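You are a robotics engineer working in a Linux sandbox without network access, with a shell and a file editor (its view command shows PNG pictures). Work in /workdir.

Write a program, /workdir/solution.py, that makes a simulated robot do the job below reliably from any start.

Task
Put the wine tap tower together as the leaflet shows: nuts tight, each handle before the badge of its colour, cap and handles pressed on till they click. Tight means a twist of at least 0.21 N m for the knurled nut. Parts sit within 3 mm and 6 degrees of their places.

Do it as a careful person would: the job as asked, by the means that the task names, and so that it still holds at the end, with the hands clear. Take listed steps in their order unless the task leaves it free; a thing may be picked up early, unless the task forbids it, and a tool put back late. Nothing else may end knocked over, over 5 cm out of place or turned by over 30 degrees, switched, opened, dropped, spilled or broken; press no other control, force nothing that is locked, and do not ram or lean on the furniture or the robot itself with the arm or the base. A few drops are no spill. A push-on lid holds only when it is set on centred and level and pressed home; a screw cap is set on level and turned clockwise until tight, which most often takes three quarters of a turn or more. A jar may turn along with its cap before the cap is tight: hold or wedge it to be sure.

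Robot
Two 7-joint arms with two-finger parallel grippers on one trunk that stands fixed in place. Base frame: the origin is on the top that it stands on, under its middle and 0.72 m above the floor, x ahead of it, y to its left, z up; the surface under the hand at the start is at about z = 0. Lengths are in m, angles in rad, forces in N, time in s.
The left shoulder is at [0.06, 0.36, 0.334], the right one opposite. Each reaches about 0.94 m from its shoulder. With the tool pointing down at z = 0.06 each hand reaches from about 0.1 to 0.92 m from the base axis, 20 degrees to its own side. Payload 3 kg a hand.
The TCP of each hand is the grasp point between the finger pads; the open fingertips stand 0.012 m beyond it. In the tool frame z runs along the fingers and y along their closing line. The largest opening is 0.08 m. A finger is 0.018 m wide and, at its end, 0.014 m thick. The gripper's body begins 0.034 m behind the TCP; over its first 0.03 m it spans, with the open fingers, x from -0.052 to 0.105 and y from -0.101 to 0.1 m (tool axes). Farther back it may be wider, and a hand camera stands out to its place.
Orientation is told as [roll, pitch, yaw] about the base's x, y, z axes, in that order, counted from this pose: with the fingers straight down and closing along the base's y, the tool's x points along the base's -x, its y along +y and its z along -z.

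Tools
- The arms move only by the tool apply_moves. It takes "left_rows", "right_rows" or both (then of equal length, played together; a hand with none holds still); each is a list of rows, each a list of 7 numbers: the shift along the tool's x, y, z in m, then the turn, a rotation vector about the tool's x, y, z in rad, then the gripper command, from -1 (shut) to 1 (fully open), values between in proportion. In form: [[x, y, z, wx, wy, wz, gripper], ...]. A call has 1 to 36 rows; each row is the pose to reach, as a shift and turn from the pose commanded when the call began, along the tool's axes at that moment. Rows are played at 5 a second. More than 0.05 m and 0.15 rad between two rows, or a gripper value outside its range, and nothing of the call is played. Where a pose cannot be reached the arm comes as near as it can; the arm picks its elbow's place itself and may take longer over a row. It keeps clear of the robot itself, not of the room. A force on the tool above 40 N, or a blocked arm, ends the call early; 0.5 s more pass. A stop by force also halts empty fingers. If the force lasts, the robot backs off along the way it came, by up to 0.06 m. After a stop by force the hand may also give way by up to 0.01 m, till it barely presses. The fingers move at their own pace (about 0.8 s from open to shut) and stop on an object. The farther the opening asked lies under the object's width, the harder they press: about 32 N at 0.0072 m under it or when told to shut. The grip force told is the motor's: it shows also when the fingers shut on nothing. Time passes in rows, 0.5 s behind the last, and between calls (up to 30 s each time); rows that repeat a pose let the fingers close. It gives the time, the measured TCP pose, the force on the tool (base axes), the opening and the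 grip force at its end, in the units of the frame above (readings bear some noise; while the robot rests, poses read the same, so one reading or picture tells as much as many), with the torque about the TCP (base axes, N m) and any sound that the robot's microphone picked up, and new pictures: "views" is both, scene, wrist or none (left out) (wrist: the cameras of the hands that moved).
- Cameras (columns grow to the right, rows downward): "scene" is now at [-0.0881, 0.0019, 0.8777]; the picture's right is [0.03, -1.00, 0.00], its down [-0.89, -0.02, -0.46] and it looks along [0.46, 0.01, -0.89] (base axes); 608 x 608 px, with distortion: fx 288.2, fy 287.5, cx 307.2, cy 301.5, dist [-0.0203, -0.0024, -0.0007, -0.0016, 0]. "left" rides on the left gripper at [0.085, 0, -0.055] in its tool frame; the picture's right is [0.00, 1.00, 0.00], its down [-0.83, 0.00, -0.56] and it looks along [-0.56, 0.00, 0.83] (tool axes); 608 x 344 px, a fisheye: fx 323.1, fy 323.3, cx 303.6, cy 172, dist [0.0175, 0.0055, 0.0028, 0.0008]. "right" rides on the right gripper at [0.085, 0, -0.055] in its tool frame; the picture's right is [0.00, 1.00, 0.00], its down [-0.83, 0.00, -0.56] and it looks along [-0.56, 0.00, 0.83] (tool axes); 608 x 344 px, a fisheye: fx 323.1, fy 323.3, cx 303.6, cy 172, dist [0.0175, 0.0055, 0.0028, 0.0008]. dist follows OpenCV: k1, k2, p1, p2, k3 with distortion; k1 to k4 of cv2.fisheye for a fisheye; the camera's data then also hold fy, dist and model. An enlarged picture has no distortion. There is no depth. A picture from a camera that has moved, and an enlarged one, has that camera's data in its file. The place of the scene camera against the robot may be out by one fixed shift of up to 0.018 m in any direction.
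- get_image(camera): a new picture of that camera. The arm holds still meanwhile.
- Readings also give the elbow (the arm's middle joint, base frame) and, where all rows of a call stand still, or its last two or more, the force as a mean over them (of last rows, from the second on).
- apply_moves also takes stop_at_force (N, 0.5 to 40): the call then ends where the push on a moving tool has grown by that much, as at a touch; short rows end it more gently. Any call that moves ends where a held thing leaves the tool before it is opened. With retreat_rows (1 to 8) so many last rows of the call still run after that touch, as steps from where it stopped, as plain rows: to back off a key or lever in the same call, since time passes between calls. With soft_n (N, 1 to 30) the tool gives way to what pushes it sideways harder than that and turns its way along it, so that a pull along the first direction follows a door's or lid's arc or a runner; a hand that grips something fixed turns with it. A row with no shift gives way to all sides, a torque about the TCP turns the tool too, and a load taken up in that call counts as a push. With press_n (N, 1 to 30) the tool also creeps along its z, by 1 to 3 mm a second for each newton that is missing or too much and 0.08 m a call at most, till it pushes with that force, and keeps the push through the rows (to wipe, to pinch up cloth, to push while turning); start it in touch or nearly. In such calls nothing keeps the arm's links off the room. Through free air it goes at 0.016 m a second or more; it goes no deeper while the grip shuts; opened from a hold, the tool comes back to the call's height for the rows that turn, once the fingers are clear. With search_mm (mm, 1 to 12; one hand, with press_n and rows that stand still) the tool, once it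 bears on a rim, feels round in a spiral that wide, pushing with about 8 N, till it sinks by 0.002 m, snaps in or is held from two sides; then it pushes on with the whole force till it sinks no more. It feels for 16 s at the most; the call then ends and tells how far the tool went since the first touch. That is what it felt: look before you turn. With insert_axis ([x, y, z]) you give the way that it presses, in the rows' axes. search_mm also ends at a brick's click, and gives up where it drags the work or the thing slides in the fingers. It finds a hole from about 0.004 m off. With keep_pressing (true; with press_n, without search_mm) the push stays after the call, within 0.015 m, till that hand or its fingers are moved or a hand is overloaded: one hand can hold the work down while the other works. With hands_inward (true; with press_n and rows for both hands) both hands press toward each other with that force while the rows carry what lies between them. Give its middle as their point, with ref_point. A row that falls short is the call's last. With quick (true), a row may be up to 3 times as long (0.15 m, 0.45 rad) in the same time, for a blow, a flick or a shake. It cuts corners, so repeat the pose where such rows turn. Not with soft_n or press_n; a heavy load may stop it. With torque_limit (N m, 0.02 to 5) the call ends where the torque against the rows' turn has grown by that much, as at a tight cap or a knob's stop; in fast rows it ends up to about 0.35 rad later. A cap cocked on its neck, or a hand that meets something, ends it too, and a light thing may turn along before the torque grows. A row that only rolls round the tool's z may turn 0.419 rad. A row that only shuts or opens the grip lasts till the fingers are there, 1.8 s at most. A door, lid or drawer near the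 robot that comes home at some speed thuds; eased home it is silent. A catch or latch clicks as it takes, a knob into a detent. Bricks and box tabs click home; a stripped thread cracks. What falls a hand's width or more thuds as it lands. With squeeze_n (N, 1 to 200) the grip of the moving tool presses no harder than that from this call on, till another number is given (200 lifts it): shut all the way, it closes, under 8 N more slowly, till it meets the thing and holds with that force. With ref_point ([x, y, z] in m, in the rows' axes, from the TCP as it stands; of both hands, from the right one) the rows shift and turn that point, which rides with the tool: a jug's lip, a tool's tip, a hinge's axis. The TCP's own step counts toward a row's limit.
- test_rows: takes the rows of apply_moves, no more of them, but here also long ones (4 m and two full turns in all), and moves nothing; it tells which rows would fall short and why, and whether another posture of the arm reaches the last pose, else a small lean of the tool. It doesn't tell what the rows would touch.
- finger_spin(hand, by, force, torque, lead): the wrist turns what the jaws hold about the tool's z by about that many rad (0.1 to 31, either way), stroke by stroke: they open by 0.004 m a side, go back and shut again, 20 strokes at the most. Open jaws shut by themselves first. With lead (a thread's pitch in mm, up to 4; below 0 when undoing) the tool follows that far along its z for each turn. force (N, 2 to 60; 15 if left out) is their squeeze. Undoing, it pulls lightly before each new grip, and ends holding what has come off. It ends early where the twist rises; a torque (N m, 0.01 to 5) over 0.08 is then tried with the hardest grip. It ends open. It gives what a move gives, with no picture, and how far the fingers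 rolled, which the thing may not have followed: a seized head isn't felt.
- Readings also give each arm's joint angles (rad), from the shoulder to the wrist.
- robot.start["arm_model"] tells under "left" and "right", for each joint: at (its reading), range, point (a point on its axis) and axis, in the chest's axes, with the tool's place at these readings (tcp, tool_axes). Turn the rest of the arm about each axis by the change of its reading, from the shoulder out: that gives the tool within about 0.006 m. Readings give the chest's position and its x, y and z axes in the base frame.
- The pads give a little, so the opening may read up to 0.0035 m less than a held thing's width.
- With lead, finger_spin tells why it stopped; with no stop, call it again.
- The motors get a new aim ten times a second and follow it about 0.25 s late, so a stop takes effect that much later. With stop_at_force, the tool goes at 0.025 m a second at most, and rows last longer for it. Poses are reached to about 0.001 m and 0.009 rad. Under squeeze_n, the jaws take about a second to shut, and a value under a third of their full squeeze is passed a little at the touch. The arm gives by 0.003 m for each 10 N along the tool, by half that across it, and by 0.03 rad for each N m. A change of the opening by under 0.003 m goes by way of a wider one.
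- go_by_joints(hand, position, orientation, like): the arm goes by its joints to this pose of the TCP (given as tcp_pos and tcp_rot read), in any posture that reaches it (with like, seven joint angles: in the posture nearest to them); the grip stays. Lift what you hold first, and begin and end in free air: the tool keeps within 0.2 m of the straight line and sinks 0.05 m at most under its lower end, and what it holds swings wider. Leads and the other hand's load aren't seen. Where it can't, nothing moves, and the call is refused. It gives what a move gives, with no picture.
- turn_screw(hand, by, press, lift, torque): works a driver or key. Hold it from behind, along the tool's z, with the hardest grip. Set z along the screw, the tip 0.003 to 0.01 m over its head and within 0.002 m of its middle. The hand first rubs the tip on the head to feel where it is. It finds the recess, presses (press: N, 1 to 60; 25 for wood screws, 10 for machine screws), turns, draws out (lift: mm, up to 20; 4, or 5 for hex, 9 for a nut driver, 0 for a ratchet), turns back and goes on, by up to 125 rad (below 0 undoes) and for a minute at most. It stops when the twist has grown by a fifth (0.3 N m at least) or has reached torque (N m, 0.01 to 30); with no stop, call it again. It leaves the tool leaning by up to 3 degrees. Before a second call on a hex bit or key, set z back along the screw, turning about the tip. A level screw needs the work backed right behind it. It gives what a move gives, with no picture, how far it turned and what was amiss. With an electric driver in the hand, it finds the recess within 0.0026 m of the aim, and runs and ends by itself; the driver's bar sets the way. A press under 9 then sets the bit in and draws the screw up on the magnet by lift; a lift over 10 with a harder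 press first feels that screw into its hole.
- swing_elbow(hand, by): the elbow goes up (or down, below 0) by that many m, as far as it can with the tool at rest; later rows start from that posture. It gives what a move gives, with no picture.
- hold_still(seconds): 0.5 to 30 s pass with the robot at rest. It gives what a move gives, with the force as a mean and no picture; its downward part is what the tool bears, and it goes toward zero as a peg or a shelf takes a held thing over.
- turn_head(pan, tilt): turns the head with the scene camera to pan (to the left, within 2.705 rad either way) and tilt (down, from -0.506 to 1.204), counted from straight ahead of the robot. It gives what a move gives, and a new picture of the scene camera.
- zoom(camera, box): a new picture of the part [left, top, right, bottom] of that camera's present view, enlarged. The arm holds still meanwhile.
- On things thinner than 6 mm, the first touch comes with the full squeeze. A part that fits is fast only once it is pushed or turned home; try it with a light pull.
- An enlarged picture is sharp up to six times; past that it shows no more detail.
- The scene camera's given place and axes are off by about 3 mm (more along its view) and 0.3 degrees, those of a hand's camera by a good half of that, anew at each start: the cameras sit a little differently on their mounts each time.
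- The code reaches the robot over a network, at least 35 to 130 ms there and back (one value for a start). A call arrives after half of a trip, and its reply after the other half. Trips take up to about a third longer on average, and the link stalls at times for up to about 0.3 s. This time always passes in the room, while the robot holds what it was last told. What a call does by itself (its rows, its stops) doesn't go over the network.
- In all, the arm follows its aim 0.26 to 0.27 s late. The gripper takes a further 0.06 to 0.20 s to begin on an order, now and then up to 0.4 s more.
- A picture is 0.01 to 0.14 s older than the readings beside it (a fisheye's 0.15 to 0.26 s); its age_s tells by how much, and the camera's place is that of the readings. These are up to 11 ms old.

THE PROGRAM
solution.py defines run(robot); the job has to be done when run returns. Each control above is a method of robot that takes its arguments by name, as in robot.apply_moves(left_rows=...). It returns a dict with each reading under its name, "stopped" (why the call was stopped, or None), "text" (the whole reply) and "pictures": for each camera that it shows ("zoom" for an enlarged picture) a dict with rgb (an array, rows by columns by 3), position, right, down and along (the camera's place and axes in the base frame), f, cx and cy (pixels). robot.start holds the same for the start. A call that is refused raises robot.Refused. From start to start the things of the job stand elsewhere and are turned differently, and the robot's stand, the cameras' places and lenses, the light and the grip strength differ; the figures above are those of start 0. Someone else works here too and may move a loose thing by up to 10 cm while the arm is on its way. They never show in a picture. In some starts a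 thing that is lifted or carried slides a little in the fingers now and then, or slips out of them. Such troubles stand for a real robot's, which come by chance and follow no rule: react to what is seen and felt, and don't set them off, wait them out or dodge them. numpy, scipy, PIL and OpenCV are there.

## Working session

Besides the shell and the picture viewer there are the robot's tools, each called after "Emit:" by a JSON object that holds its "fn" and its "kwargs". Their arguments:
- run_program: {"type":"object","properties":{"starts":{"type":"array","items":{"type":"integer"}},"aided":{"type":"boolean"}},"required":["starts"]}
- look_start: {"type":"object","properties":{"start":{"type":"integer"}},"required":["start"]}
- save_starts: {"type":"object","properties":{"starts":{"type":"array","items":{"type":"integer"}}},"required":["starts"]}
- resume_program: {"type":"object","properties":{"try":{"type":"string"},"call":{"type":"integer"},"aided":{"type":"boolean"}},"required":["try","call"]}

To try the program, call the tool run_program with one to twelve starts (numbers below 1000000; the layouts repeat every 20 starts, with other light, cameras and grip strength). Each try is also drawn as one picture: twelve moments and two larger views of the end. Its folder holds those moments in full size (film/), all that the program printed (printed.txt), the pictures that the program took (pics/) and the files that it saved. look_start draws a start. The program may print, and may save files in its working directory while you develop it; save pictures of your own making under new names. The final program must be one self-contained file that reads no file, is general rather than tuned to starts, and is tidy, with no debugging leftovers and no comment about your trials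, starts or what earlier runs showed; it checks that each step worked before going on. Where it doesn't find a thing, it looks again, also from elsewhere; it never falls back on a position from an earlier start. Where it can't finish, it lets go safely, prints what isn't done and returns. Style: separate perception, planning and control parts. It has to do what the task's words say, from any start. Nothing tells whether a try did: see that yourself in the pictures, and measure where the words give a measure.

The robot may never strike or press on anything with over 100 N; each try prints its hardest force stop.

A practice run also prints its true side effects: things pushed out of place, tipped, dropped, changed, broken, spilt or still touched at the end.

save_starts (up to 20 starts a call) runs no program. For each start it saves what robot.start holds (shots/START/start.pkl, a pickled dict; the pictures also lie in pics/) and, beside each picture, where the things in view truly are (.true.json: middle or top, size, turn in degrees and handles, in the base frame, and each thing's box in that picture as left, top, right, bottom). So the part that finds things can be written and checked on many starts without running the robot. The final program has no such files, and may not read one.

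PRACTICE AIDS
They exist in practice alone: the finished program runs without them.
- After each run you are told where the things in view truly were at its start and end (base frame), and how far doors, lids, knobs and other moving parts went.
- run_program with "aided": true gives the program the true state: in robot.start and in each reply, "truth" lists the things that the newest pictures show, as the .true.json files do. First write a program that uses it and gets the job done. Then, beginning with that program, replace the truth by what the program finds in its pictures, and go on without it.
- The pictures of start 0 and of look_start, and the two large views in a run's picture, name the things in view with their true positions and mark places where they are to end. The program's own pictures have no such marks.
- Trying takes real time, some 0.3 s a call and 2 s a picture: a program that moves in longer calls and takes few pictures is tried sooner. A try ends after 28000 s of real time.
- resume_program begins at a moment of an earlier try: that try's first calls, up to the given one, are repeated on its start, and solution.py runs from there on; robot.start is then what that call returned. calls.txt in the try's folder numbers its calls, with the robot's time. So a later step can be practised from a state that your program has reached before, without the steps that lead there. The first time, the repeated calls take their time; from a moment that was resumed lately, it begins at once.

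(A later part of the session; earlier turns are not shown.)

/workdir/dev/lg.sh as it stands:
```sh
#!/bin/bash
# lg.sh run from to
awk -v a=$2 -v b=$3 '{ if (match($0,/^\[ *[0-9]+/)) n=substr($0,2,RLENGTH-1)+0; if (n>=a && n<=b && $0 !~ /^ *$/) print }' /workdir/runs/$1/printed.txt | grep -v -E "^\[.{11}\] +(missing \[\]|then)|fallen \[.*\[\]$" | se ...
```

```bash
cd /workdir; for a in "036_start8 344 372" "036_start14 262 280" "036_start14 1445 1466" "036_start43 262 280" "035_start9 385 402"; do set -- $a; echo "== $a"; bash dev/lg.sh $1 $2 $3 170 | grep -v -E "survey|missing|fallen|mounted" | sed -E 's/ +/ /g; s/: the force on.*//' | head -14; done; grep -n "" runs/036_start43/calls.txt | sed -n '285,300p' | cut -c1-200
```

```text
== 036_start8 344 372
344 + lever [431.4 364.5 7.8] tilt 89.8 sc 0.83 | err [0.4 0.5 0.8] tt 90
344 choose Seat lever None 0.1s
344 choose Siding lever left [ 0.44 0.364 0.014 -0.008 -0.05 ] st 0.038 lean -1.62 skew 0.00 cr 0.0 above cost 1.46 1.5s
 the lever is moved to a free place first
350 again lever [431.8 364.4 6.4] tilt 89.0 sc 0.78 | err [0.8 0.4 -0.6] tt 90 moved [0.4 -0.1 -1.4]
353 > stopped in row 9 (left hand)
353 feel True tcp [439.6 364.6 12.8] foot None F [-0.3 0.3 -0.2] w 0.019
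361 feel False tcp [568.0 -260.3 13.2] foot [530.5 -260.1 5.4] F [0.4 0.1 1.8] w 0.0075
362 > stopped in row 1 (left hand)
== 036_start14 262 280
266 choose Seat lever None 0.1s
266 choose Siding lever None 0.3s
266 choose thorough Siding lever None 1.3s
266 drag lever left [0.384 0.413 0.028 0.157 0.1 ] op 0.080 by [-10.0 17.3] cost 1.50 1.6s
 the lever is moved to a free place first
272 feel True tcp [383.7 413.3 27.5] foot None F [0.5 0.0 1.1] w 0.08
273 wiped [1.6 -0.8 -2.8] [5.3 -2.6 1.4]
274 > stopped in row 3 (left hand)
274 feel True tcp [375.1 430.4 27.6] foot None F [0.0 0.2 -1.0] w 0.08
== 036_start14 1445 1466
1450 choose Seat yellow handle right [ 0.558 -0.282 0.013 0.176 -0.35 ] st 0.03 lean 1.16 skew 0.00 cr 0.0 above cost 3.49 0.3s
1456 again yellow handle [546.9 -282.2 10.9] tilt 86.1 sc 0.89 | err [-1.1 0.8 -0.1] tt 86 moved [-1.7 1.0 2.1]
1458 > stopped in row 9 (right hand)
1458 feel True tcp [555.7 -280.3 14.6] foot None F [-1.1 -0.2 1.6] w 0.0326
1465 inhand yellow handle [332.9 93.1 310.2] tilt 2.1 sc 0.79 | err [-0.1 0.1 -0.8] tt 2 d [-1.0 -0.0 1.1]
== 036_start43 262 280
269 roll 1.65 True lim 0.11 total 19.1 T -0.04 [(0.206 -43.0)]
273 roll 0.15 True lim 0.32 total 19.2 T -0.16 [(0.206 -47.0)]
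274 > stopped in row 1 (left hand)
278 roll 0.18 True lim 0.40 total 19.4 T -0.1 [(0.206 -48.0)]
== 035_start9 385 402
385 + lever [403.3 460.6 7.4] tilt 85.9 sc 0.81 | err [0.3 -0.4 0.4] tt 90
385 choose Seat lever None 0.2s
385 choose Siding lever left [ 0.421 0.456 0.011 -0.24 -0.05 ] st 0.048 lean -1.55 skew 0.00 cr 0.0 above cost 2.19 2.0s
 the lever is moved to a free place first
391 again lever [402.9 460.6 6.8] tilt 89.0 sc 0.77 | err [-0.1 -0.4 -0.2] tt 90 moved [-0.4 0.0 -0.7]
396 > stopped in row 1 (left hand)
402 feel True tcp [569.2 -244.6 12.6] foot [543.1 -285.0 6.2] F [0.4 0.1 0.4] w 0.0071
285:285 443.8 s zoom
286:286 447.9 s apply_moves
287:287 450.8 s go_by_joints
288:288 452.1 s go_by_joints
289:289 452.2 s test_rows
290:290 453.2 s apply_moves
291:291 453.3 s zoom
292:292 454.4 s apply_moves
293:293 455.2 s apply_moves
294:294 456.0 s apply_moves
295:295 456.9 s apply_moves
296:296 457.8 s apply_moves
297:297 460.2 s apply_moves
298:298 461.1 s apply_moves
299:299 461.9 s apply_moves
300:300 463.1 s apply_moves
```

```bash
cd /workdir && wc -l src/*.py && cat dev/build.sh && cat src/e_ctrl.py
```

```text
   343 src/a_models.py
   299 src/b_vision.py
   276 src/c_find.py
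   711 src/d_plan.py
   167 src/e_ctrl.py
   583 src/f_job.py
  2379 total
#!/bin/bash
cd /workdir; cat src/[a-f]_*.py > solution.py
if [ "$1" = force ]; then sed -e '/^#FORCE/r dev/force.py' dev/hook.py >> solution.py; echo "SALT=${2:-0}" >> solution.py; elif [ "$1" != final ]; then cat dev/hook.py >> solution.py; fi
python3 -m py_compile solution.py && wc -l solution.py
# ======================================================================================
# Control
# ======================================================================================

class Dropped(Exception):
    """A part has left the fingers."""

    def __init__(self, part):
        super().__init__(f"the {part.kind.name} slipped out of the fingers")
        self.part = part


class Link:
    """Calls the robot, and keeps its latest readings and what it has heard."""

    def __init__(self, robot):
        self.robot, self.readings, self.sounds = robot, dict(robot.start), []

    def call(self, name, **arguments):
        try:
            reply = getattr(self.robot, name)(**arguments)
        except self.robot.Refused as refusal:
            raise Trouble(f"{name} was refused: {refusal}") from refusal
        self.readings.update(reply)
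        self.sounds += [line for line in reply.get("text", "").splitlines() if line.startswith("heard")]
        return reply


class Arm:
    """One arm with its gripper. load is the part that it holds, in the tool's axes."""

    SHUT, EMPTY = 0.0, 0.004                    # the opening that is asked to hold a part, and the one below which none is held
    DOWNWARD = np.diag([-1.0, 1.0, -1.0])       # the tool's axes from which the robot counts its turns

    def __init__(self, link, name):
        self.link, self.name = link, name
        start = link.robot.start
        self.reach = Reach(start["arm_model"][name], np.array(start["chest position"]))
        self.opening, self.load = self.width, None
        self.trail = []     # stances by which it can leave the place where it is, the nearest last

    def reading(self, what):
        return self.link.readings[f"{self.name}_{what}"]

    @property
    def position(self):
        return np.array(self.reading("tcp_pos"))

    @property
    def axes(self):
        return Rotation.from_euler("xyz", self.reading("tcp_rot")).as_matrix() @ self.DOWNWARD

    @property
    def pose(self):
        axes = self.axes
        return np.array([*self.position, math.atan2(-axes[0, 1], axes[1, 1]), math.atan2(axes[2, 0], -axes[2, 2])])

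    @property
    def stance(self):
        return Stance(self.pose, np.array(self.reading("joint angles")))

    @property
    def width(self):
        return self.reading("width")

    @property
    def carried(self):
        return from_hand(self.load, self.position, self.axes)

    def order(self, name, **arguments):
        """One call that moves this arm. Returns why it was stopped, if it was."""
        stopped = self.link.call(name, **arguments)["stopped"] or ""
        if "left the tool" in stopped:
            self.link.call("hold_still", seconds=1.5)
        if self.load is not None and self.width < self.EMPTY:
            lost, self.load = self.carried, None
            raise Dropped(lost)
        return stopped

    def go_by_joints(self, stance):
        """One leg. The robot would leave the planned way where that bulges too far, so such a leg is done in halves."""
        def to(position, axes, joints):
            angles = Rotation.from_matrix(axes @ self.DOWNWARD).as_euler("xyz")
            return self.order("go_by_joints", hand=self.name, position=position.tolist(), orientation=angles.tolist(), like=joints.tolist())

        if self.reach.bulge(self.stance.joints, stance.joints) > 0.17:
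            halfway = (self.stance.joints + stance.joints) / 2
            (position,), (axes,), _ = self.reach.build(halfway[None])
            if stopped := to(position, axes, halfway):
                return stopped
        return to(stance.pose[:3], tool_axes(stance.pose), stance.joints)

    def travel(self, route):
        """Goes from stance to stance. Returns the one that it could not get to, if any; it then stands in the one before."""
        for stance in route:
            before = self.stance
            try:
                stopped = self.go_by_joints(stance)
            except Trouble:
                return stance
            if "left the tool" in stopped:
                stopped = self.go_by_joints(stance)
            if stopped or np.linalg.norm(self.position - stance.pose[:3]) > 0.01:
                self.go_by_joints(before)
                return stance
            self.trail.append(stance)
        return None

    def rows(self, poses):
        position, axes = self.position, self.axes
        turns = Rotation.from_matrix([axes.T @ tool_axes(pose) for pose in poses]).as_rotvec()
        return [[*((pose[:3] - position) @ axes).tolist(), *vector.tolist(), self.grip_command()] for pose, vector in zip(poses, turns)]

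    def grip_command(self):
        return float(np.clip(self.opening / 0.04 - 1, -1, 1))

    def play(self, rows, **options):
        return self.order("apply_moves", **{f"{self.name}_rows": rows}, views="none", **options)

    def hold(self, count=1, **options):
        return self.play([[0.0] * 6 + [self.grip_command()]] * count, **options)

    def set_fingers(self, opening, **options):
        if opening != self.opening or options:
            self.opening = opening
            self.hold(**options)

    def move(self, goal):
        """Goes a short, straight way through free air."""
        stopped = self.play(self.rows(between(self.pose, goal, 0.012)))
        if np.linalg.norm(self.position - goal[:3]) > 0.012:
            raise Trouble(f"the {self.name} hand did not get through: {stopped or 'it fell short'}")

    def settle(self, pose, tolerance=0.0005):
        """Comes to a nearby pose as exactly as the joints allow."""
        for _ in range(5):
            miss = offset(self.pose, pose)
            if math.hypot(*miss[:2]) < tolerance and abs(miss[2]) < 2 * tolerance and np.abs(miss[3:]).max() < 0.012:
                return
            self.move(pose)

    def feel(self, goals, step=0.003, force=3.0):
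        """Creeps through the poses until the tool meets something. Returns whether it did."""
        poses = [pose for a, b in zip([self.pose, *goals], goals) for pose in between(a, b, step)]
        return any(self.play(self.rows(poses[first:first + 36]), stop_at_force=force) for first in range(0, len(poses), 36))

    def press(self, force, **options):
        self.hold(4, press_n=force, insert_axis=(-UP @ self.axes).tolist(), **options)

    def wipe(self, goal, force):
        """Goes level toward the goal, bearing down with that force."""
        rows = self.rows(between(self.pose, np.array([*goal[:2], *self.pose[2:]]), 0.004))
        self.play(rows, press_n=force, insert_axis=(-UP @ self.axes).tolist(), stop_at_force=force + 10)

    def can_reach(self, goal):
        reply = self.link.call("test_rows", **{f"{self.name}_rows": self.rows(between(self.pose, goal, 0.012))})
        return "would fall short" not in reply["text"]

    def roll(self, angle, step, **options):
        """Turns the upright tool clockwise, following a thread. Returns how far, and whether the twist stopped it."""
        halfway = self.pose[3] - angle / 2
        angles = np.linspace(0, angle, math.ceil(abs(angle) / step) + 1)[1:].tolist()
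        stopped = self.play([[0.0, 0.0, THREAD_LEAD * turned / (2 * math.pi), 0.0, 0.0, turned, self.grip_command()] for turned in angles],
                            **options)
        return angle / 2 + wrapped(halfway - self.pose[3]), "torque" in stopped
```

```bash
cd /workdir && cat src/f_job.py
```

```text
# ======================================================================================
# The job
# ======================================================================================

class Job:
    ATTEMPTS = 14
    WIDE = 0.17         # the radius of a picture that takes in a whole tray
    TIGHT = 0.32        # N m, half as much again as is asked

    def __init__(self, robot):
        self.link = Link(robot)
        self.arms = {name: Arm(self.link, name) for name in ("left", "right")}
        self.cameras = Cameras(self.link, self.arms)
        self.world = World({hand: arm.reach for hand, arm in self.arms.items()}, np.array(robot.start["pictures"]["scene"]["position"]))
        self.tower, self.active = None, None
        self.levers = {}        # by the number of the tap
        self.pictures = []      # of the table as it was last known
        self.hints = []         # places where something may have changed since
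        self.mirages = []       # parts that were not there when the hand came
        self.failures = []      # grasps that did not work
        self.stubborn = []      # parts as they lay when a hand did not get hold of them, or did not get them home

    # ---------------------------------------------------------------- getting about

    def reach_any(self, arm, stances):
        """Brings the arm into the first of these stances to which it finds a way. Returns whether there was one."""
        router = Router(arm.reach, max(arm.opening, arm.width), self.world.obstacles(arm.name), arm.load)
        for stance in stances:
            while len(router.barred) < 12 and (route := router.route(arm.stance, stance)):
                barred = arm.travel(route)
                if barred is None:
                    return True
                router.barred.append(barred)
        return False

    def reach(self, arm, *poses):
        """Brings the hand to the first pose, in a stance that suits the others as well."""
        return self.reach_any(arm, arm.reach.stances(poses, self.world.obstacles(arm.name))[:6:2])

    def insist(self, arm, stances):
        """Like reach_any, but where no way is found, the arm backs out along its trail and looks for one from there."""
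        for _ in range(10):
            if self.reach_any(arm, stances):
                return True
            if not (stances and arm.trail):
                break
            arm.go_by_joints(arm.trail.pop())
        return False

    def go(self, arm, *poses):
        if not self.reach(arm, *poses):
            raise Trouble(f"there is no free way for the {arm.name} hand")

    def rest(self, arm):
        pose = arm.reach.rest.pose
        if np.abs(arm.pose - pose).max() > 0.02 and not self.insist(arm, arm.reach.stances([pose], self.world.obstacles(arm.name))[:6:2]):
            raise Trouble(f"the {arm.name} hand finds no way back")
        arm.trail.clear()

    def rest_both(self):
        for arm in self.arms.values():
            self.rest(arm)

    def use(self, hand):
        """That hand's arm, with the other one out of its way."""
        for arm in self.arms.values():
            if arm.name != hand:
                self.rest(arm)
        self.active = self.arms[hand]
        return self.active

    def nearest_hand(self, place):
        return min(self.arms, key=lambda hand: level_gap(self.arms[hand].reach.shoulder, place))

    def look(self, arm, target, radius, known=()):
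        arm.hold(2)
        return self.cameras.view(arm.name, target, radius, known)

    def look_at(self, arm, body, margin):
        """A close picture of a part."""
        shape = body.kind.shape
        stems = [lever for lever in self.levers.values() if body.kind in (WASHER, NUT) and level_gap(lever.foot, body.foot) < 0.01]
        return self.look(arm, body.at((body.sunk + shape.height) / 2), margin + math.hypot(shape.radius, 0.4 * shape.height), stems)

    # ---------------------------------------------------------------- getting to know the room

    def find_tower(self):
        for pan in (0.0, 0.5, -0.5):
            self.cameras.turn_head(pan, 1.1)
            for ahead, aside in ((0.4, 0.0), (0.4, 0.2), (0.4, -0.2), (0.6, 0.0)):
                tower = find_tower(self.cameras.view("scene", turn(pan * UP) @ [ahead, aside, TAP_HEIGHT], 0.27))
                if tower:
                    return tower
        raise Trouble("the tower is not to be seen")

    def calibrate_on(self, tap):
        """Looks at a tap from several sides with the nearer hand. Corrects that hand's camera, and returns the tap."""
        arm = self.use(self.nearest_hand(tap.foot))
        side = math.copysign(1, arm.reach.shoulder[1])
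        self.go(arm, np.array([*(tap.foot + 0.14 * UP), 0.0, 0.45]))
        views = [self.look(arm, tap.foot, 0.045)]
        rims = sweep(views[0], tap, 0.6)
        if not rims:
            raise Trouble(f"the {arm.name} hand's camera does not find the tap")
        tap = rims[0]
        for yaw, pitch, height in ((0.0, 0.6, 0.075), (0.0, 0.1, 0.06), (0.8, 0.0, 0.075), (-1.2, 0.25, 0.08), (-2.5, 0.0, 0.075)):
            if self.reach(arm, np.array([*(tap.foot + height * UP), yaw * side, pitch])):
                views.append(self.look(arm, tap.foot, 0.02))
        self.cameras.errors[arm.name], tap = calibrate(views, tap, [0.002] * 3 + [0.003] * 3, [0.02, 0.02, FIXED])
        return tap

    def measure_rim(self, rim):
        arm = self.use(self.nearest_hand(rim.foot))
        for height, yaw in ((0.09, 0.0), (0.13, 0.5)):
            self.go(arm, np.array([*(rim.foot + height * UP), yaw, 0.4]))
            view = self.look(arm, rim.foot, rim.kind.shape.radius + 0.015)
            start = best_shift(rim, [view], grid(span(0.008, 0.0005), span(0.008, 0.0005), [0]), 0.0005)
            fit = refine(start, [view], [0.002, 0.002, FIXED, FIXED, FIXED, FIXED])
            if fit.score > 0.6:
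                return fit
        raise Trouble(f"a {rim.kind.name} is not where the others say")

    def measure_tower(self):
        self.rest_both()
        rough = self.find_tower()
        self.world.set_tower(rough)
        room = self.cameras.view("scene", rough.column.foot * [1, 1, 0], 0.75)
        self.world.set_leaflet(*find_leaflet(room))
        first, last = self.calibrate_on(rough.taps[0]), self.calibrate_on(rough.taps[-1])
        taps = [replace(first, foot=foot) for foot in np.linspace(first.foot, last.foot, 4)]
        tower = replace(rough, taps=taps)
        middle = (first.foot + last.foot) / 2 + tower.axes @ [COLUMN_SETBACK, 0, COLUMN_HEIGHT - TAP_HEIGHT]
        tower.column = replace(rough.column, foot=middle)
        self.world.set_tower(tower)
        tower.taps[1:3] = [self.measure_rim(tap) for tap in taps[1:3]]
        tower.column = self.measure_rim(tower.column)
        self.world.set_tower(tower)
        self.tower = tower
        self.cameras.shift_head(rough, tower)
        room.correct(self.cameras.errors["scene"])
        self.world.set_leaflet(*find_leaflet(room))

    def round_tower(self, backs, lefts):
        """Places on the table, told from the tower's foot."""
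        return self.tower.column.foot * [1, 1, 0] + grid(backs, lefts, [0]) @ self.tower.axes.T

    def look_twice(self, spot, radius):
        """Two pictures of a spot from different places, if the nearer hand can get them."""
        arm = self.use(self.nearest_hand(spot))
        spot, views = np.array([*spot[:2], PERCH_HEIGHT if spot[2] > 0.12 else 0.02]), []
        for pose in vantages(spot, self.world.obstacles(), self.cameras.lenses[arm.name][1]):
            if (not views or np.linalg.norm(pose[:3] - arm.position) > 0.09) and self.reach(arm, pose):
                arm.set_fingers(0.08)
                views.append(self.look(arm, spot, radius))
                views[-1].screen_off(self.world.screens())
            if len(views) == 2:
                return views
        return None

    def doubts(self, part):
        """How often a part was not to be seen at that place when the hand came."""
        return sum(same_thing(part, other) for other in self.mirages)

    def setbacks(self, part):
        """How often a hand has not got hold of a part at that place."""
        return sum(level_gap(part.middle, other.middle) < 0.008 for other in self.stubborn)

    def survey(self, circles, kinds=KINDS, traces=None):
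        """Looks at the parts within these circles. Kinds of which some are missing are also looked for on their sides."""
        def covered(part, views):
            return part.middle[2] < 0.12 and all(view.shows(view.pixel(part.middle), 1.3 * part.kind.shape.radius * view.scale(part.middle))
                                                 for view in views)

        def unchanged(part):
            return part.kind not in kinds or traces is not None and traces.query(part.middle[:2])[0] > part.kind.leeway

        def note(found, views):
            self.world.note([part for part in found if covered(part, views) and self.doubts(part) < (4 if part.score > SURE else 2)])

        pairs = [views for circle in circles if (views := self.look_twice(*circle))]
        lost = self.world.missing()
        self.world.loose = [part for part in self.world.loose if unchanged(part) or not any(covered(part, views) for views in pairs)]
        for views in pairs:
            note(find_parts(views, [kind for kind in kinds if self.world.spare(kind)], self.world.floor, as_stocked), views)
        lost = [kind for kind in kinds if self.pictures and kind in lost + self.world.missing()]
        for views in pairs:
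            note(find_parts(views, lost, self.world.floor, as_fallen, traces), views)

    def survey_tower(self, traces):
        """Looks for missing long parts on top of the tower, where these points of it have changed."""
        for circle in patches(traces)[:2]:
            kinds = [kind for kind in self.world.missing() if kind.long]
            if kinds and (views := self.look_twice(*circle)):
                self.world.note([part for part in find_parts(views, kinds, self.world.floor, as_perched, cKDTree(traces[:, :2]))
                                 if part.score > SEEN and self.doubts(part) < 2 and not any(same_thing(part, other) for other in self.world.mounted)])

    def take_stock(self):
        """Finds the parts on their trays: roughly with the head's camera, then with those of the hands."""
        self.rest_both()
        sightings = [body.middle for body in apart([body for spot in self.round_tower([-0.1], [0.34, -0.34, 0.0])
                                                    for body in candidates(self.cameras.view("scene", spot, 0.2), KINDS, as_stocked, 0.72)])]
        spots = []
        while sightings:
            group = [place for place in sightings if level_gap(place, sightings[0]) < 0.25]
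            spots.append((np.min(group, axis=0) + np.max(group, axis=0)) / 2)
            sightings = [place for place in sightings[1:] if level_gap(place, spots[-1]) > 0.125]
        self.survey([(spot, self.WIDE) for spot in spots])
        if self.world.missing():
            self.survey([(spot + [0.04, 0, 0], self.WIDE) for spot in spots])
        self.world.add_holders(self.tower)

    def picture_table(self):
        self.rest_both()
        self.pictures = [self.cameras.view("scene", spot, 0.4) for spot in self.round_tower([-0.1], [0.25, -0.35])]

    def review(self):
        """Finds out what has become of the parts since the table was last pictured."""
        def traces(height, places):
            spots = [np.array([*place[:2], height]) + grid(span(0.02, 0.005), span(0.02, 0.005), [0]) for place in places]
            return np.concatenate([changes(old, new, height) for old, new in zip(before, self.pictures)] + spots)

        before, hints, self.hints = self.pictures, self.hints, []
        self.picture_table()
        points = traces(0.015, hints)
        points = points[(np.abs(points[:, 1]) < BENCH_SIDE + 0.02) & (points[:, 0] < BENCH_BACK + 0.02) & (points[:, 0] > 0)]
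        if len(points):
            self.survey(patches(points)[:6], traces=cKDTree(points[:, :2]))
        self.survey_tower(self.world.on_tower(traces(PERCH_HEIGHT, [hint for hint in hints if hint[2] > 0.12])))
        if hints and self.world.missing():
            self.survey([(hints[-1] * [1, 1, 0], self.WIDE)], self.world.missing())

    def search(self, kind, spots):
        """Sees to it that a part of this kind is known: where a hand has last seen one, or else anywhere on the table."""
        if not self.world.parts(kind):
            self.world.note([part for part in self.stubborn if part.kind is kind and not self.doubts(part)][-1:])
        while not self.world.parts(kind):
            if not spots:
                raise Hopeless(f"no {kind.name} is to be found")
            self.survey([(spots.pop(0), self.WIDE)], self.world.missing())

    # ---------------------------------------------------------------- moving one part

    def confirm(self, arm, part):
        """The part as the hand sees it from just above, provided that the plan for it still holds."""
        seen = find_again(part, self.look_at(arm, part, 0.012), self.world.floor)
        self.world.loose.remove(part)
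        if seen is None:
            self.mirages.append(part)
            if part.score > SURE and self.doubts(part) > 1:
                return part
            self.hints.append(part.middle)
            raise Trouble(f"the {part.kind.name} is no longer where it was")
        if np.linalg.norm((seen.middle - part.middle) * [1, 1, 0.6]) > 0.003 or seen.axis @ part.axis < 0.96:
            self.world.loose.append(seen.facing(UP))
            raise Trouble(f"the {part.kind.name} lies otherwise than it seemed to")
        return seen

    def close_on(self, arm, grasp):
        """Goes round the part from just above it, shuts the fingers and lifts it."""
        pose, name = grasp.pose.copy(), grasp.part.kind.name
        if arm.feel([pose], step=0.004):
            if arm.position[2] > pose[2] + 0.0025:
                raise Trouble(f"the fingers met something on their way round the {name}")
            pose[2] = arm.position[2] + 0.001
        arm.settle(pose)
        load = to_hand(grasp.part.facing(-arm.axes[:, 2]), arm.position, arm.axes)
        arm.set_fingers(Arm.SHUT, squeeze_n=200)
        if arm.width < Arm.EMPTY + 0.001 or grasp.skew < 0.2 and abs(arm.width - grasp.width) > 0.0035:
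            raise Trouble(f"the fingers did not close on the {name}")
        axis = unit(load.axis * [1, 0, 1]) if grasp.skew < 0.75 else load.axis
        arm.load = replace(load, foot=load.at(grasp.station) * [1, 0, 1] - grasp.station * axis, axis=axis)
        if arm.feel([grasp.above], step=0.005, force=15):
            raise Trouble(f"the {name} is stuck")

    def pick(self, plan):
        """Takes up a part. Returns the arm that holds it, and the opening at which its fingers are clear of it."""
        arm = self.use(plan.hand)
        self.failures.append(plan)
        arm.set_fingers(plan.opening)
        if not (self.reach(arm, plan.above, plan.pose) and arm.can_reach(plan.pose)):
            self.stubborn.append(plan.part)
            raise Trouble(f"the {arm.name} arm cannot come down to the {plan.part.kind.name}")
        grasp = plan.adapted(self.confirm(arm, plan.part))
        self.hints.append(grasp.part.middle)
        if abs(grasp.opening - plan.opening) > 0.001:
            arm.set_fingers(grasp.opening)
        opening = arm.opening
        arm.settle(grasp.above)
        try:
            self.close_on(arm, grasp)
        except Trouble:
            self.stubborn.append(grasp.part)
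            self.let_go(arm, opening, grasp.above)
            raise
        self.hints.pop()
        arm.trail = plan.onward[::-1]
        return arm, opening

    def bring(self, arm, opening, goal):
        """Carries the load to just over a seat or a siding."""
        if not self.insist(arm, goal_stances(arm.load, opening, goal, arm.reach, self.world.obstacles(arm.name), arm.pose[3])[:5]):
            raise Trouble(f"there is no way to bring the {arm.load.kind.name} over its place")

    def check_load(self, arm, bias):
        """Sees how the part sits in the fingers now. Returns how far that moves its foot."""
        view = self.look_at(arm, arm.carried, 0.014)
        seen = find_in_hand(arm.carried, view, arm.position, arm.axes, bias)
        moved = np.linalg.norm(seen.foot - arm.carried.foot)
        if seen.score < (0.25 if moved < 0.002 else 0.4):
            raise Trouble(f"the {seen.kind.name} sits badly in the fingers")
        arm.load = to_hand(seen, arm.position, arm.axes)
        return moved

    def insert(self, arm, opening, seat, bias):
        """Lowers the load into the seat. Returns whether it got home; if not, it is drawn out again."""
        for _ in range(3):
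            self.bring(arm, opening, seat)
            if self.check_load(arm, bias) < 0.004:
                break
        waiting, close, entered, home = seat.way_in(arm.load, arm.pose[3])
        beyond = shifted(home, -0.005 * UP)
        self.link.sounds.clear()
        arm.settle(waiting)
        if not arm.feel([close], step=0.005):
            arm.settle(close)
            arm.feel([entered, beyond], step=0.0025)

        def short():
            return arm.position[2] - home[2] > (0.005 if seat.kind.clicks else 0.002) and not self.clicked()

        for reach in (3, 5):
            if short():
                before = arm.position[2]
                arm.press(4, search_mm=reach)
                if before - arm.position[2] > 0.0015 and short():
                    arm.feel([beyond], step=0.0025)
            if not seat.kind.clicks and seat.catches(arm.carried):
                return True
        if seat.kind.clicks and (not short() or seat.catches(arm.carried)) and self.click_home(arm):
            return True
        arm.feel([shifted(arm.pose, (waiting[2] - arm.position[2]) * UP)], step=0.005, force=15)
        return False

    def clicked(self):
        return any("snap" in sound or "click" in sound for sound in self.link.sounds)

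    def click_home(self, arm):
        for force in (12, 20, 28):
            arm.press(force)
            if self.clicked():
                return True
        return False

    def let_go(self, arm, opening, clear=None):
        """Opens the fingers, and takes the hand to a pose that is clear of the part, or else straight up."""
        arm.load = None
        arm.set_fingers(opening)
        arm.move(shifted(arm.pose, 0.05 * UP) if clear is None else clear)

    def set_down(self, arm, opening):
        """Lowers the load until it or the hand rests on something, and lets go."""
        arm.feel([shifted(arm.pose, -(arm.carried.lowest + 0.004) * UP)], step=0.004)
        self.hints.append(arm.carried.middle)
        self.let_go(arm, opening)

    def set_aside(self, arm, opening):
        """Puts the load on a free place or, if there is no way to one, down where the hand is."""
        try:
            self.bring(arm, opening, Siding(self.world, arm.position))
        finally:
            if arm.load is not None:
                self.set_down(arm, opening)

    def draw_out(self, drag):
        """Sets a fingertip on a part and draws it along what it rests on."""
        arm = self.use(drag.hand)
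        self.failures.append(drag)
        self.stubborn.append(drag.part)
        arm.set_fingers(drag.opening)
        self.go(arm, *drag.way)
        arm.settle(drag.above)
        self.world.loose.remove(drag.part)
        self.hints += [drag.part.middle, drag.part.middle + drag.end[:3] - drag.pose[:3]]
        if arm.feel([shifted(drag.pose, -0.009 * UP)], step=0.002):
            arm.wipe(drag.end, 4)
        arm.feel([np.array([*arm.position[:2], *drag.above[2:]])], force=10)

    def make_way(self, parts):
        """Moves one of these parts, which no hand can use as they lie, or else what is in its way, to a free place."""
        for part in sorted(parts, key=self.setbacks):
            move = clearing_move(part, self.world, self.arms, self.failures, self.setbacks(part) // 2)
            if move is not None:
                print(f"  the {move.part.kind.name} is moved to a free place first")
                if isinstance(move, Drag):
                    self.draw_out(move)
                else:
                    self.set_aside(*self.pick(move))
                    self.failures.pop()
                return
        if all(part.score > SURE and self.doubts(part) > 1 for part in parts):
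            raise Hopeless(f"no hand can get at the {parts[0].kind.name}")
        self.mirages += parts
        self.stubborn += parts
        self.hints += [part.middle for part in parts]
        self.world.loose = [part for part in self.world.loose if part not in parts]

    def deliver(self, seat):
        """Takes a part to the seat, or does what has to come first. Returns whether the seat is worth a look afterwards."""
        parts = list(filter(seat.holds, self.world.parts(seat.kind))) or self.world.parts(seat.kind)
        grasp = choose_grasp([part for part in parts if self.setbacks(part) % 5 < 3], seat, self.world, self.arms, self.failures)
        try:
            if grasp is None:
                self.make_way(parts)
                return seat.holds(parts[0])
            arm, opening = self.pick(grasp)
            try:
                if not any(self.insert(arm, opening, seat, bias) for bias in (0.3, 0.12, 0.0)):
                    raise Trouble(f"the {seat.kind.name} does not go home")
            except Trouble as trouble:
                print(f"  {trouble}")
                self.set_aside(arm, opening)
                return False
        except Dropped as drop:
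            print(f"  {drop}")
            self.active.set_fingers(drop.part.kind.grip_width + drop.part.kind.play)
            self.link.call("hold_still", seconds=3)
            return level_gap(drop.part.middle, seat.foot) < 0.03
        self.failures.pop()
        self.let_go(arm, opening)
        return True

    def inspect(self, body):
        """The part at or over that place on the tower, looked for from several sides; None if it is not there."""
        arm, seen = self.active, None
        for yaw in (None, 0.0, 0.9, -0.9):
            if yaw is not None and not self.reach(arm, np.array([*(body.tip + 0.06 * UP), yaw, 0.25])):
                continue
            view = self.look_at(arm, body, 0.018)
            fit = find_mounted(body, view)
            if fit.score > SEEN + 0.05 * (body.kind is WASHER) and view.coloured(fit) > 0.2:
                if in_place(fit, body):
                    return fit
                seen = fit if fit.foot[2] > body.foot[2] else seen
        return seen

    def mount(self, seat):
        """Brings a part to its seat, trying again after mishaps. Returns it as it then sits."""
        spots = list(self.round_tower([0.15, -0.08, -0.3], [0.0, -0.25, 0.25, -0.48, 0.48]))
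        self.mirages, self.stubborn = [], []
        self.picture_table()
        for attempt in range(self.ATTEMPTS):
            try:
                if attempt:
                    self.review()
                self.search(seat.kind, spots)
                self.link.sounds.clear()
                seen = self.inspect(seat.body) if self.deliver(seat) else None
                if seen is not None and in_place(seen, seat.body) and (self.clicked() or not seat.kind.clicks):
                    self.world.mounted.append(seen)
                    return seen
                if seen is not None:
                    self.world.loose.append(seen)
                    self.stubborn.append(seen)
            except Trouble as trouble:
                print(f"  {trouble}")
                if self.active.load is not None:
                    raise
        raise Hopeless(f"the {seat.kind.name} could not be put on")

    # ---------------------------------------------------------------- screwing

    def screw_down(self, arm, nut, down):
        """Turns a nut in strokes with a light grip, then with the full one. Returns whether it withstood the twist twice running."""
        opening = NUT.grip_width + NUT.play
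        first, stroke = stroke_range(down.tip, opening + 0.002, arm.reach, self.world.obstacles(without=nut))

        def grip(height, force):
            arm.set_fingers(opening)
            back = wrapped(first - arm.pose[3] - stroke / 2) + stroke / 2
            if back > 0.1:
                arm.roll(-back, 0.4)
            arm.settle(np.array([*nut.foot[:2], height, first, 0.0]), 0.0007)
            arm.set_fingers(Arm.SHUT, squeeze_n=force)
            if abs(arm.width - NUT.grip_width) > 0.003:
                raise Trouble("the nut is not between the fingers")

        self.go(arm, *(np.array([*(nut.tip + rise * UP), yaw, 0.0]) for rise, yaw in ((0.04, first), (0, first), (0, first - stroke))))
        turned, proofs = 0.0, 0
        try:
            while turned < 40 and proofs < 2:
                height = max(nut.tip[2] - THREAD_LEAD * turned / (2 * math.pi), down.tip[2])
                if not proofs:
                    grip(height, 10)
                    angle, stiff = arm.roll(stroke, 0.2, torque_limit=0.11)
                    turned += angle
                    if not stiff and turned < 23:
                        continue
                grip(height, 200)
                angle, stiff = arm.roll(0.6, 0.02, torque_limit=self.TIGHT + float(np.clip(arm.reading("wrist_torque")[2], 0, 0.08)))
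                turned += angle
                proofs = proofs + 1 if stiff else 0
        finally:
            self.let_go(arm, opening)
        return proofs == 2

    def tighten(self, nut):
        down = nut.moved(-THREAD_LENGTH * UP)
        for _ in range(3):
            try:
                tight = self.screw_down(self.active, nut, down)
            except Trouble as trouble:
                print(f"  {trouble}")
                tight = False
            seen = self.inspect(down)
            if seen is not None:
                nut.foot = np.array([*down.foot[:2], seen.foot[2]])
                if tight and in_place(seen, down):
                    return
        raise Trouble("the nut does not screw down tight")

    # ---------------------------------------------------------------- the leaflet's steps

    def on_tap(self, kind, number):
        rim = self.tower.taps[number].foot
        if kind is LEVER:
            return Seat(kind, rim + kind.seat * UP, rim, -kind.seat - 0.001)
        return Seat(kind, rim + kind.seat * UP, self.levers[number].tip)

    def fit_cap(self):
        rim = self.tower.column.foot
        self.mount(Seat(CAP, rim + CAP.seat * UP, rim, CAP.sunk))

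    def fit_lever(self, number):
        self.levers[number] = self.mount(self.on_tap(LEVER, number))

    def fit_washer(self, number):
        self.mount(self.on_tap(WASHER, number))

    def fit_nut(self, number):
        seat = self.on_tap(NUT, number)
        nut = self.mount(seat)
        nut.foot, nut.axis = seat.foot, UP
        self.tighten(nut)

    def fit_handle(self, number):
        self.mount(self.on_tap(HANDLES[self.tower.colours[number]], number))

    def steps(self):
        """The name of each step, and what does it."""
        yield "the cap", self.fit_cap
        parts = (("lever", self.fit_lever), ("washer", self.fit_washer), ("nut", self.fit_nut))
        for fits, numbers in ((parts, (0,)), (parts, (1, 2, 3)), ((("handle", self.fit_handle),), (0, 1, 2, 3))):
            for name, fit in fits:
                for number in numbers:
                    yield f"the {name} of tap {number + 1}", partial(fit, number)

    def withdraw(self, arm):
        """Lowers what the hand may still hold until it rests on something, lets go and takes the hand away."""
        try:
            if arm.load is not None:
                self.set_down(arm, arm.width + arm.load.kind.play)
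            self.rest(arm)
        except (Trouble, Dropped) as trouble:
            print(f"  {trouble}")

    def run(self):
        to_do = dict(self.steps())
        try:
            self.measure_tower()
            self.take_stock()
            for name in list(to_do):
                to_do[name]()
                del to_do[name]
                print(f"done: {name}")
        except (Trouble, Hopeless) as trouble:
            print(f"stopped: {trouble}")
            print(f"not done: {', '.join(to_do)}")
        for arm in self.arms.values():
            self.withdraw(arm)


def run(robot):
    Job(robot).run()
```

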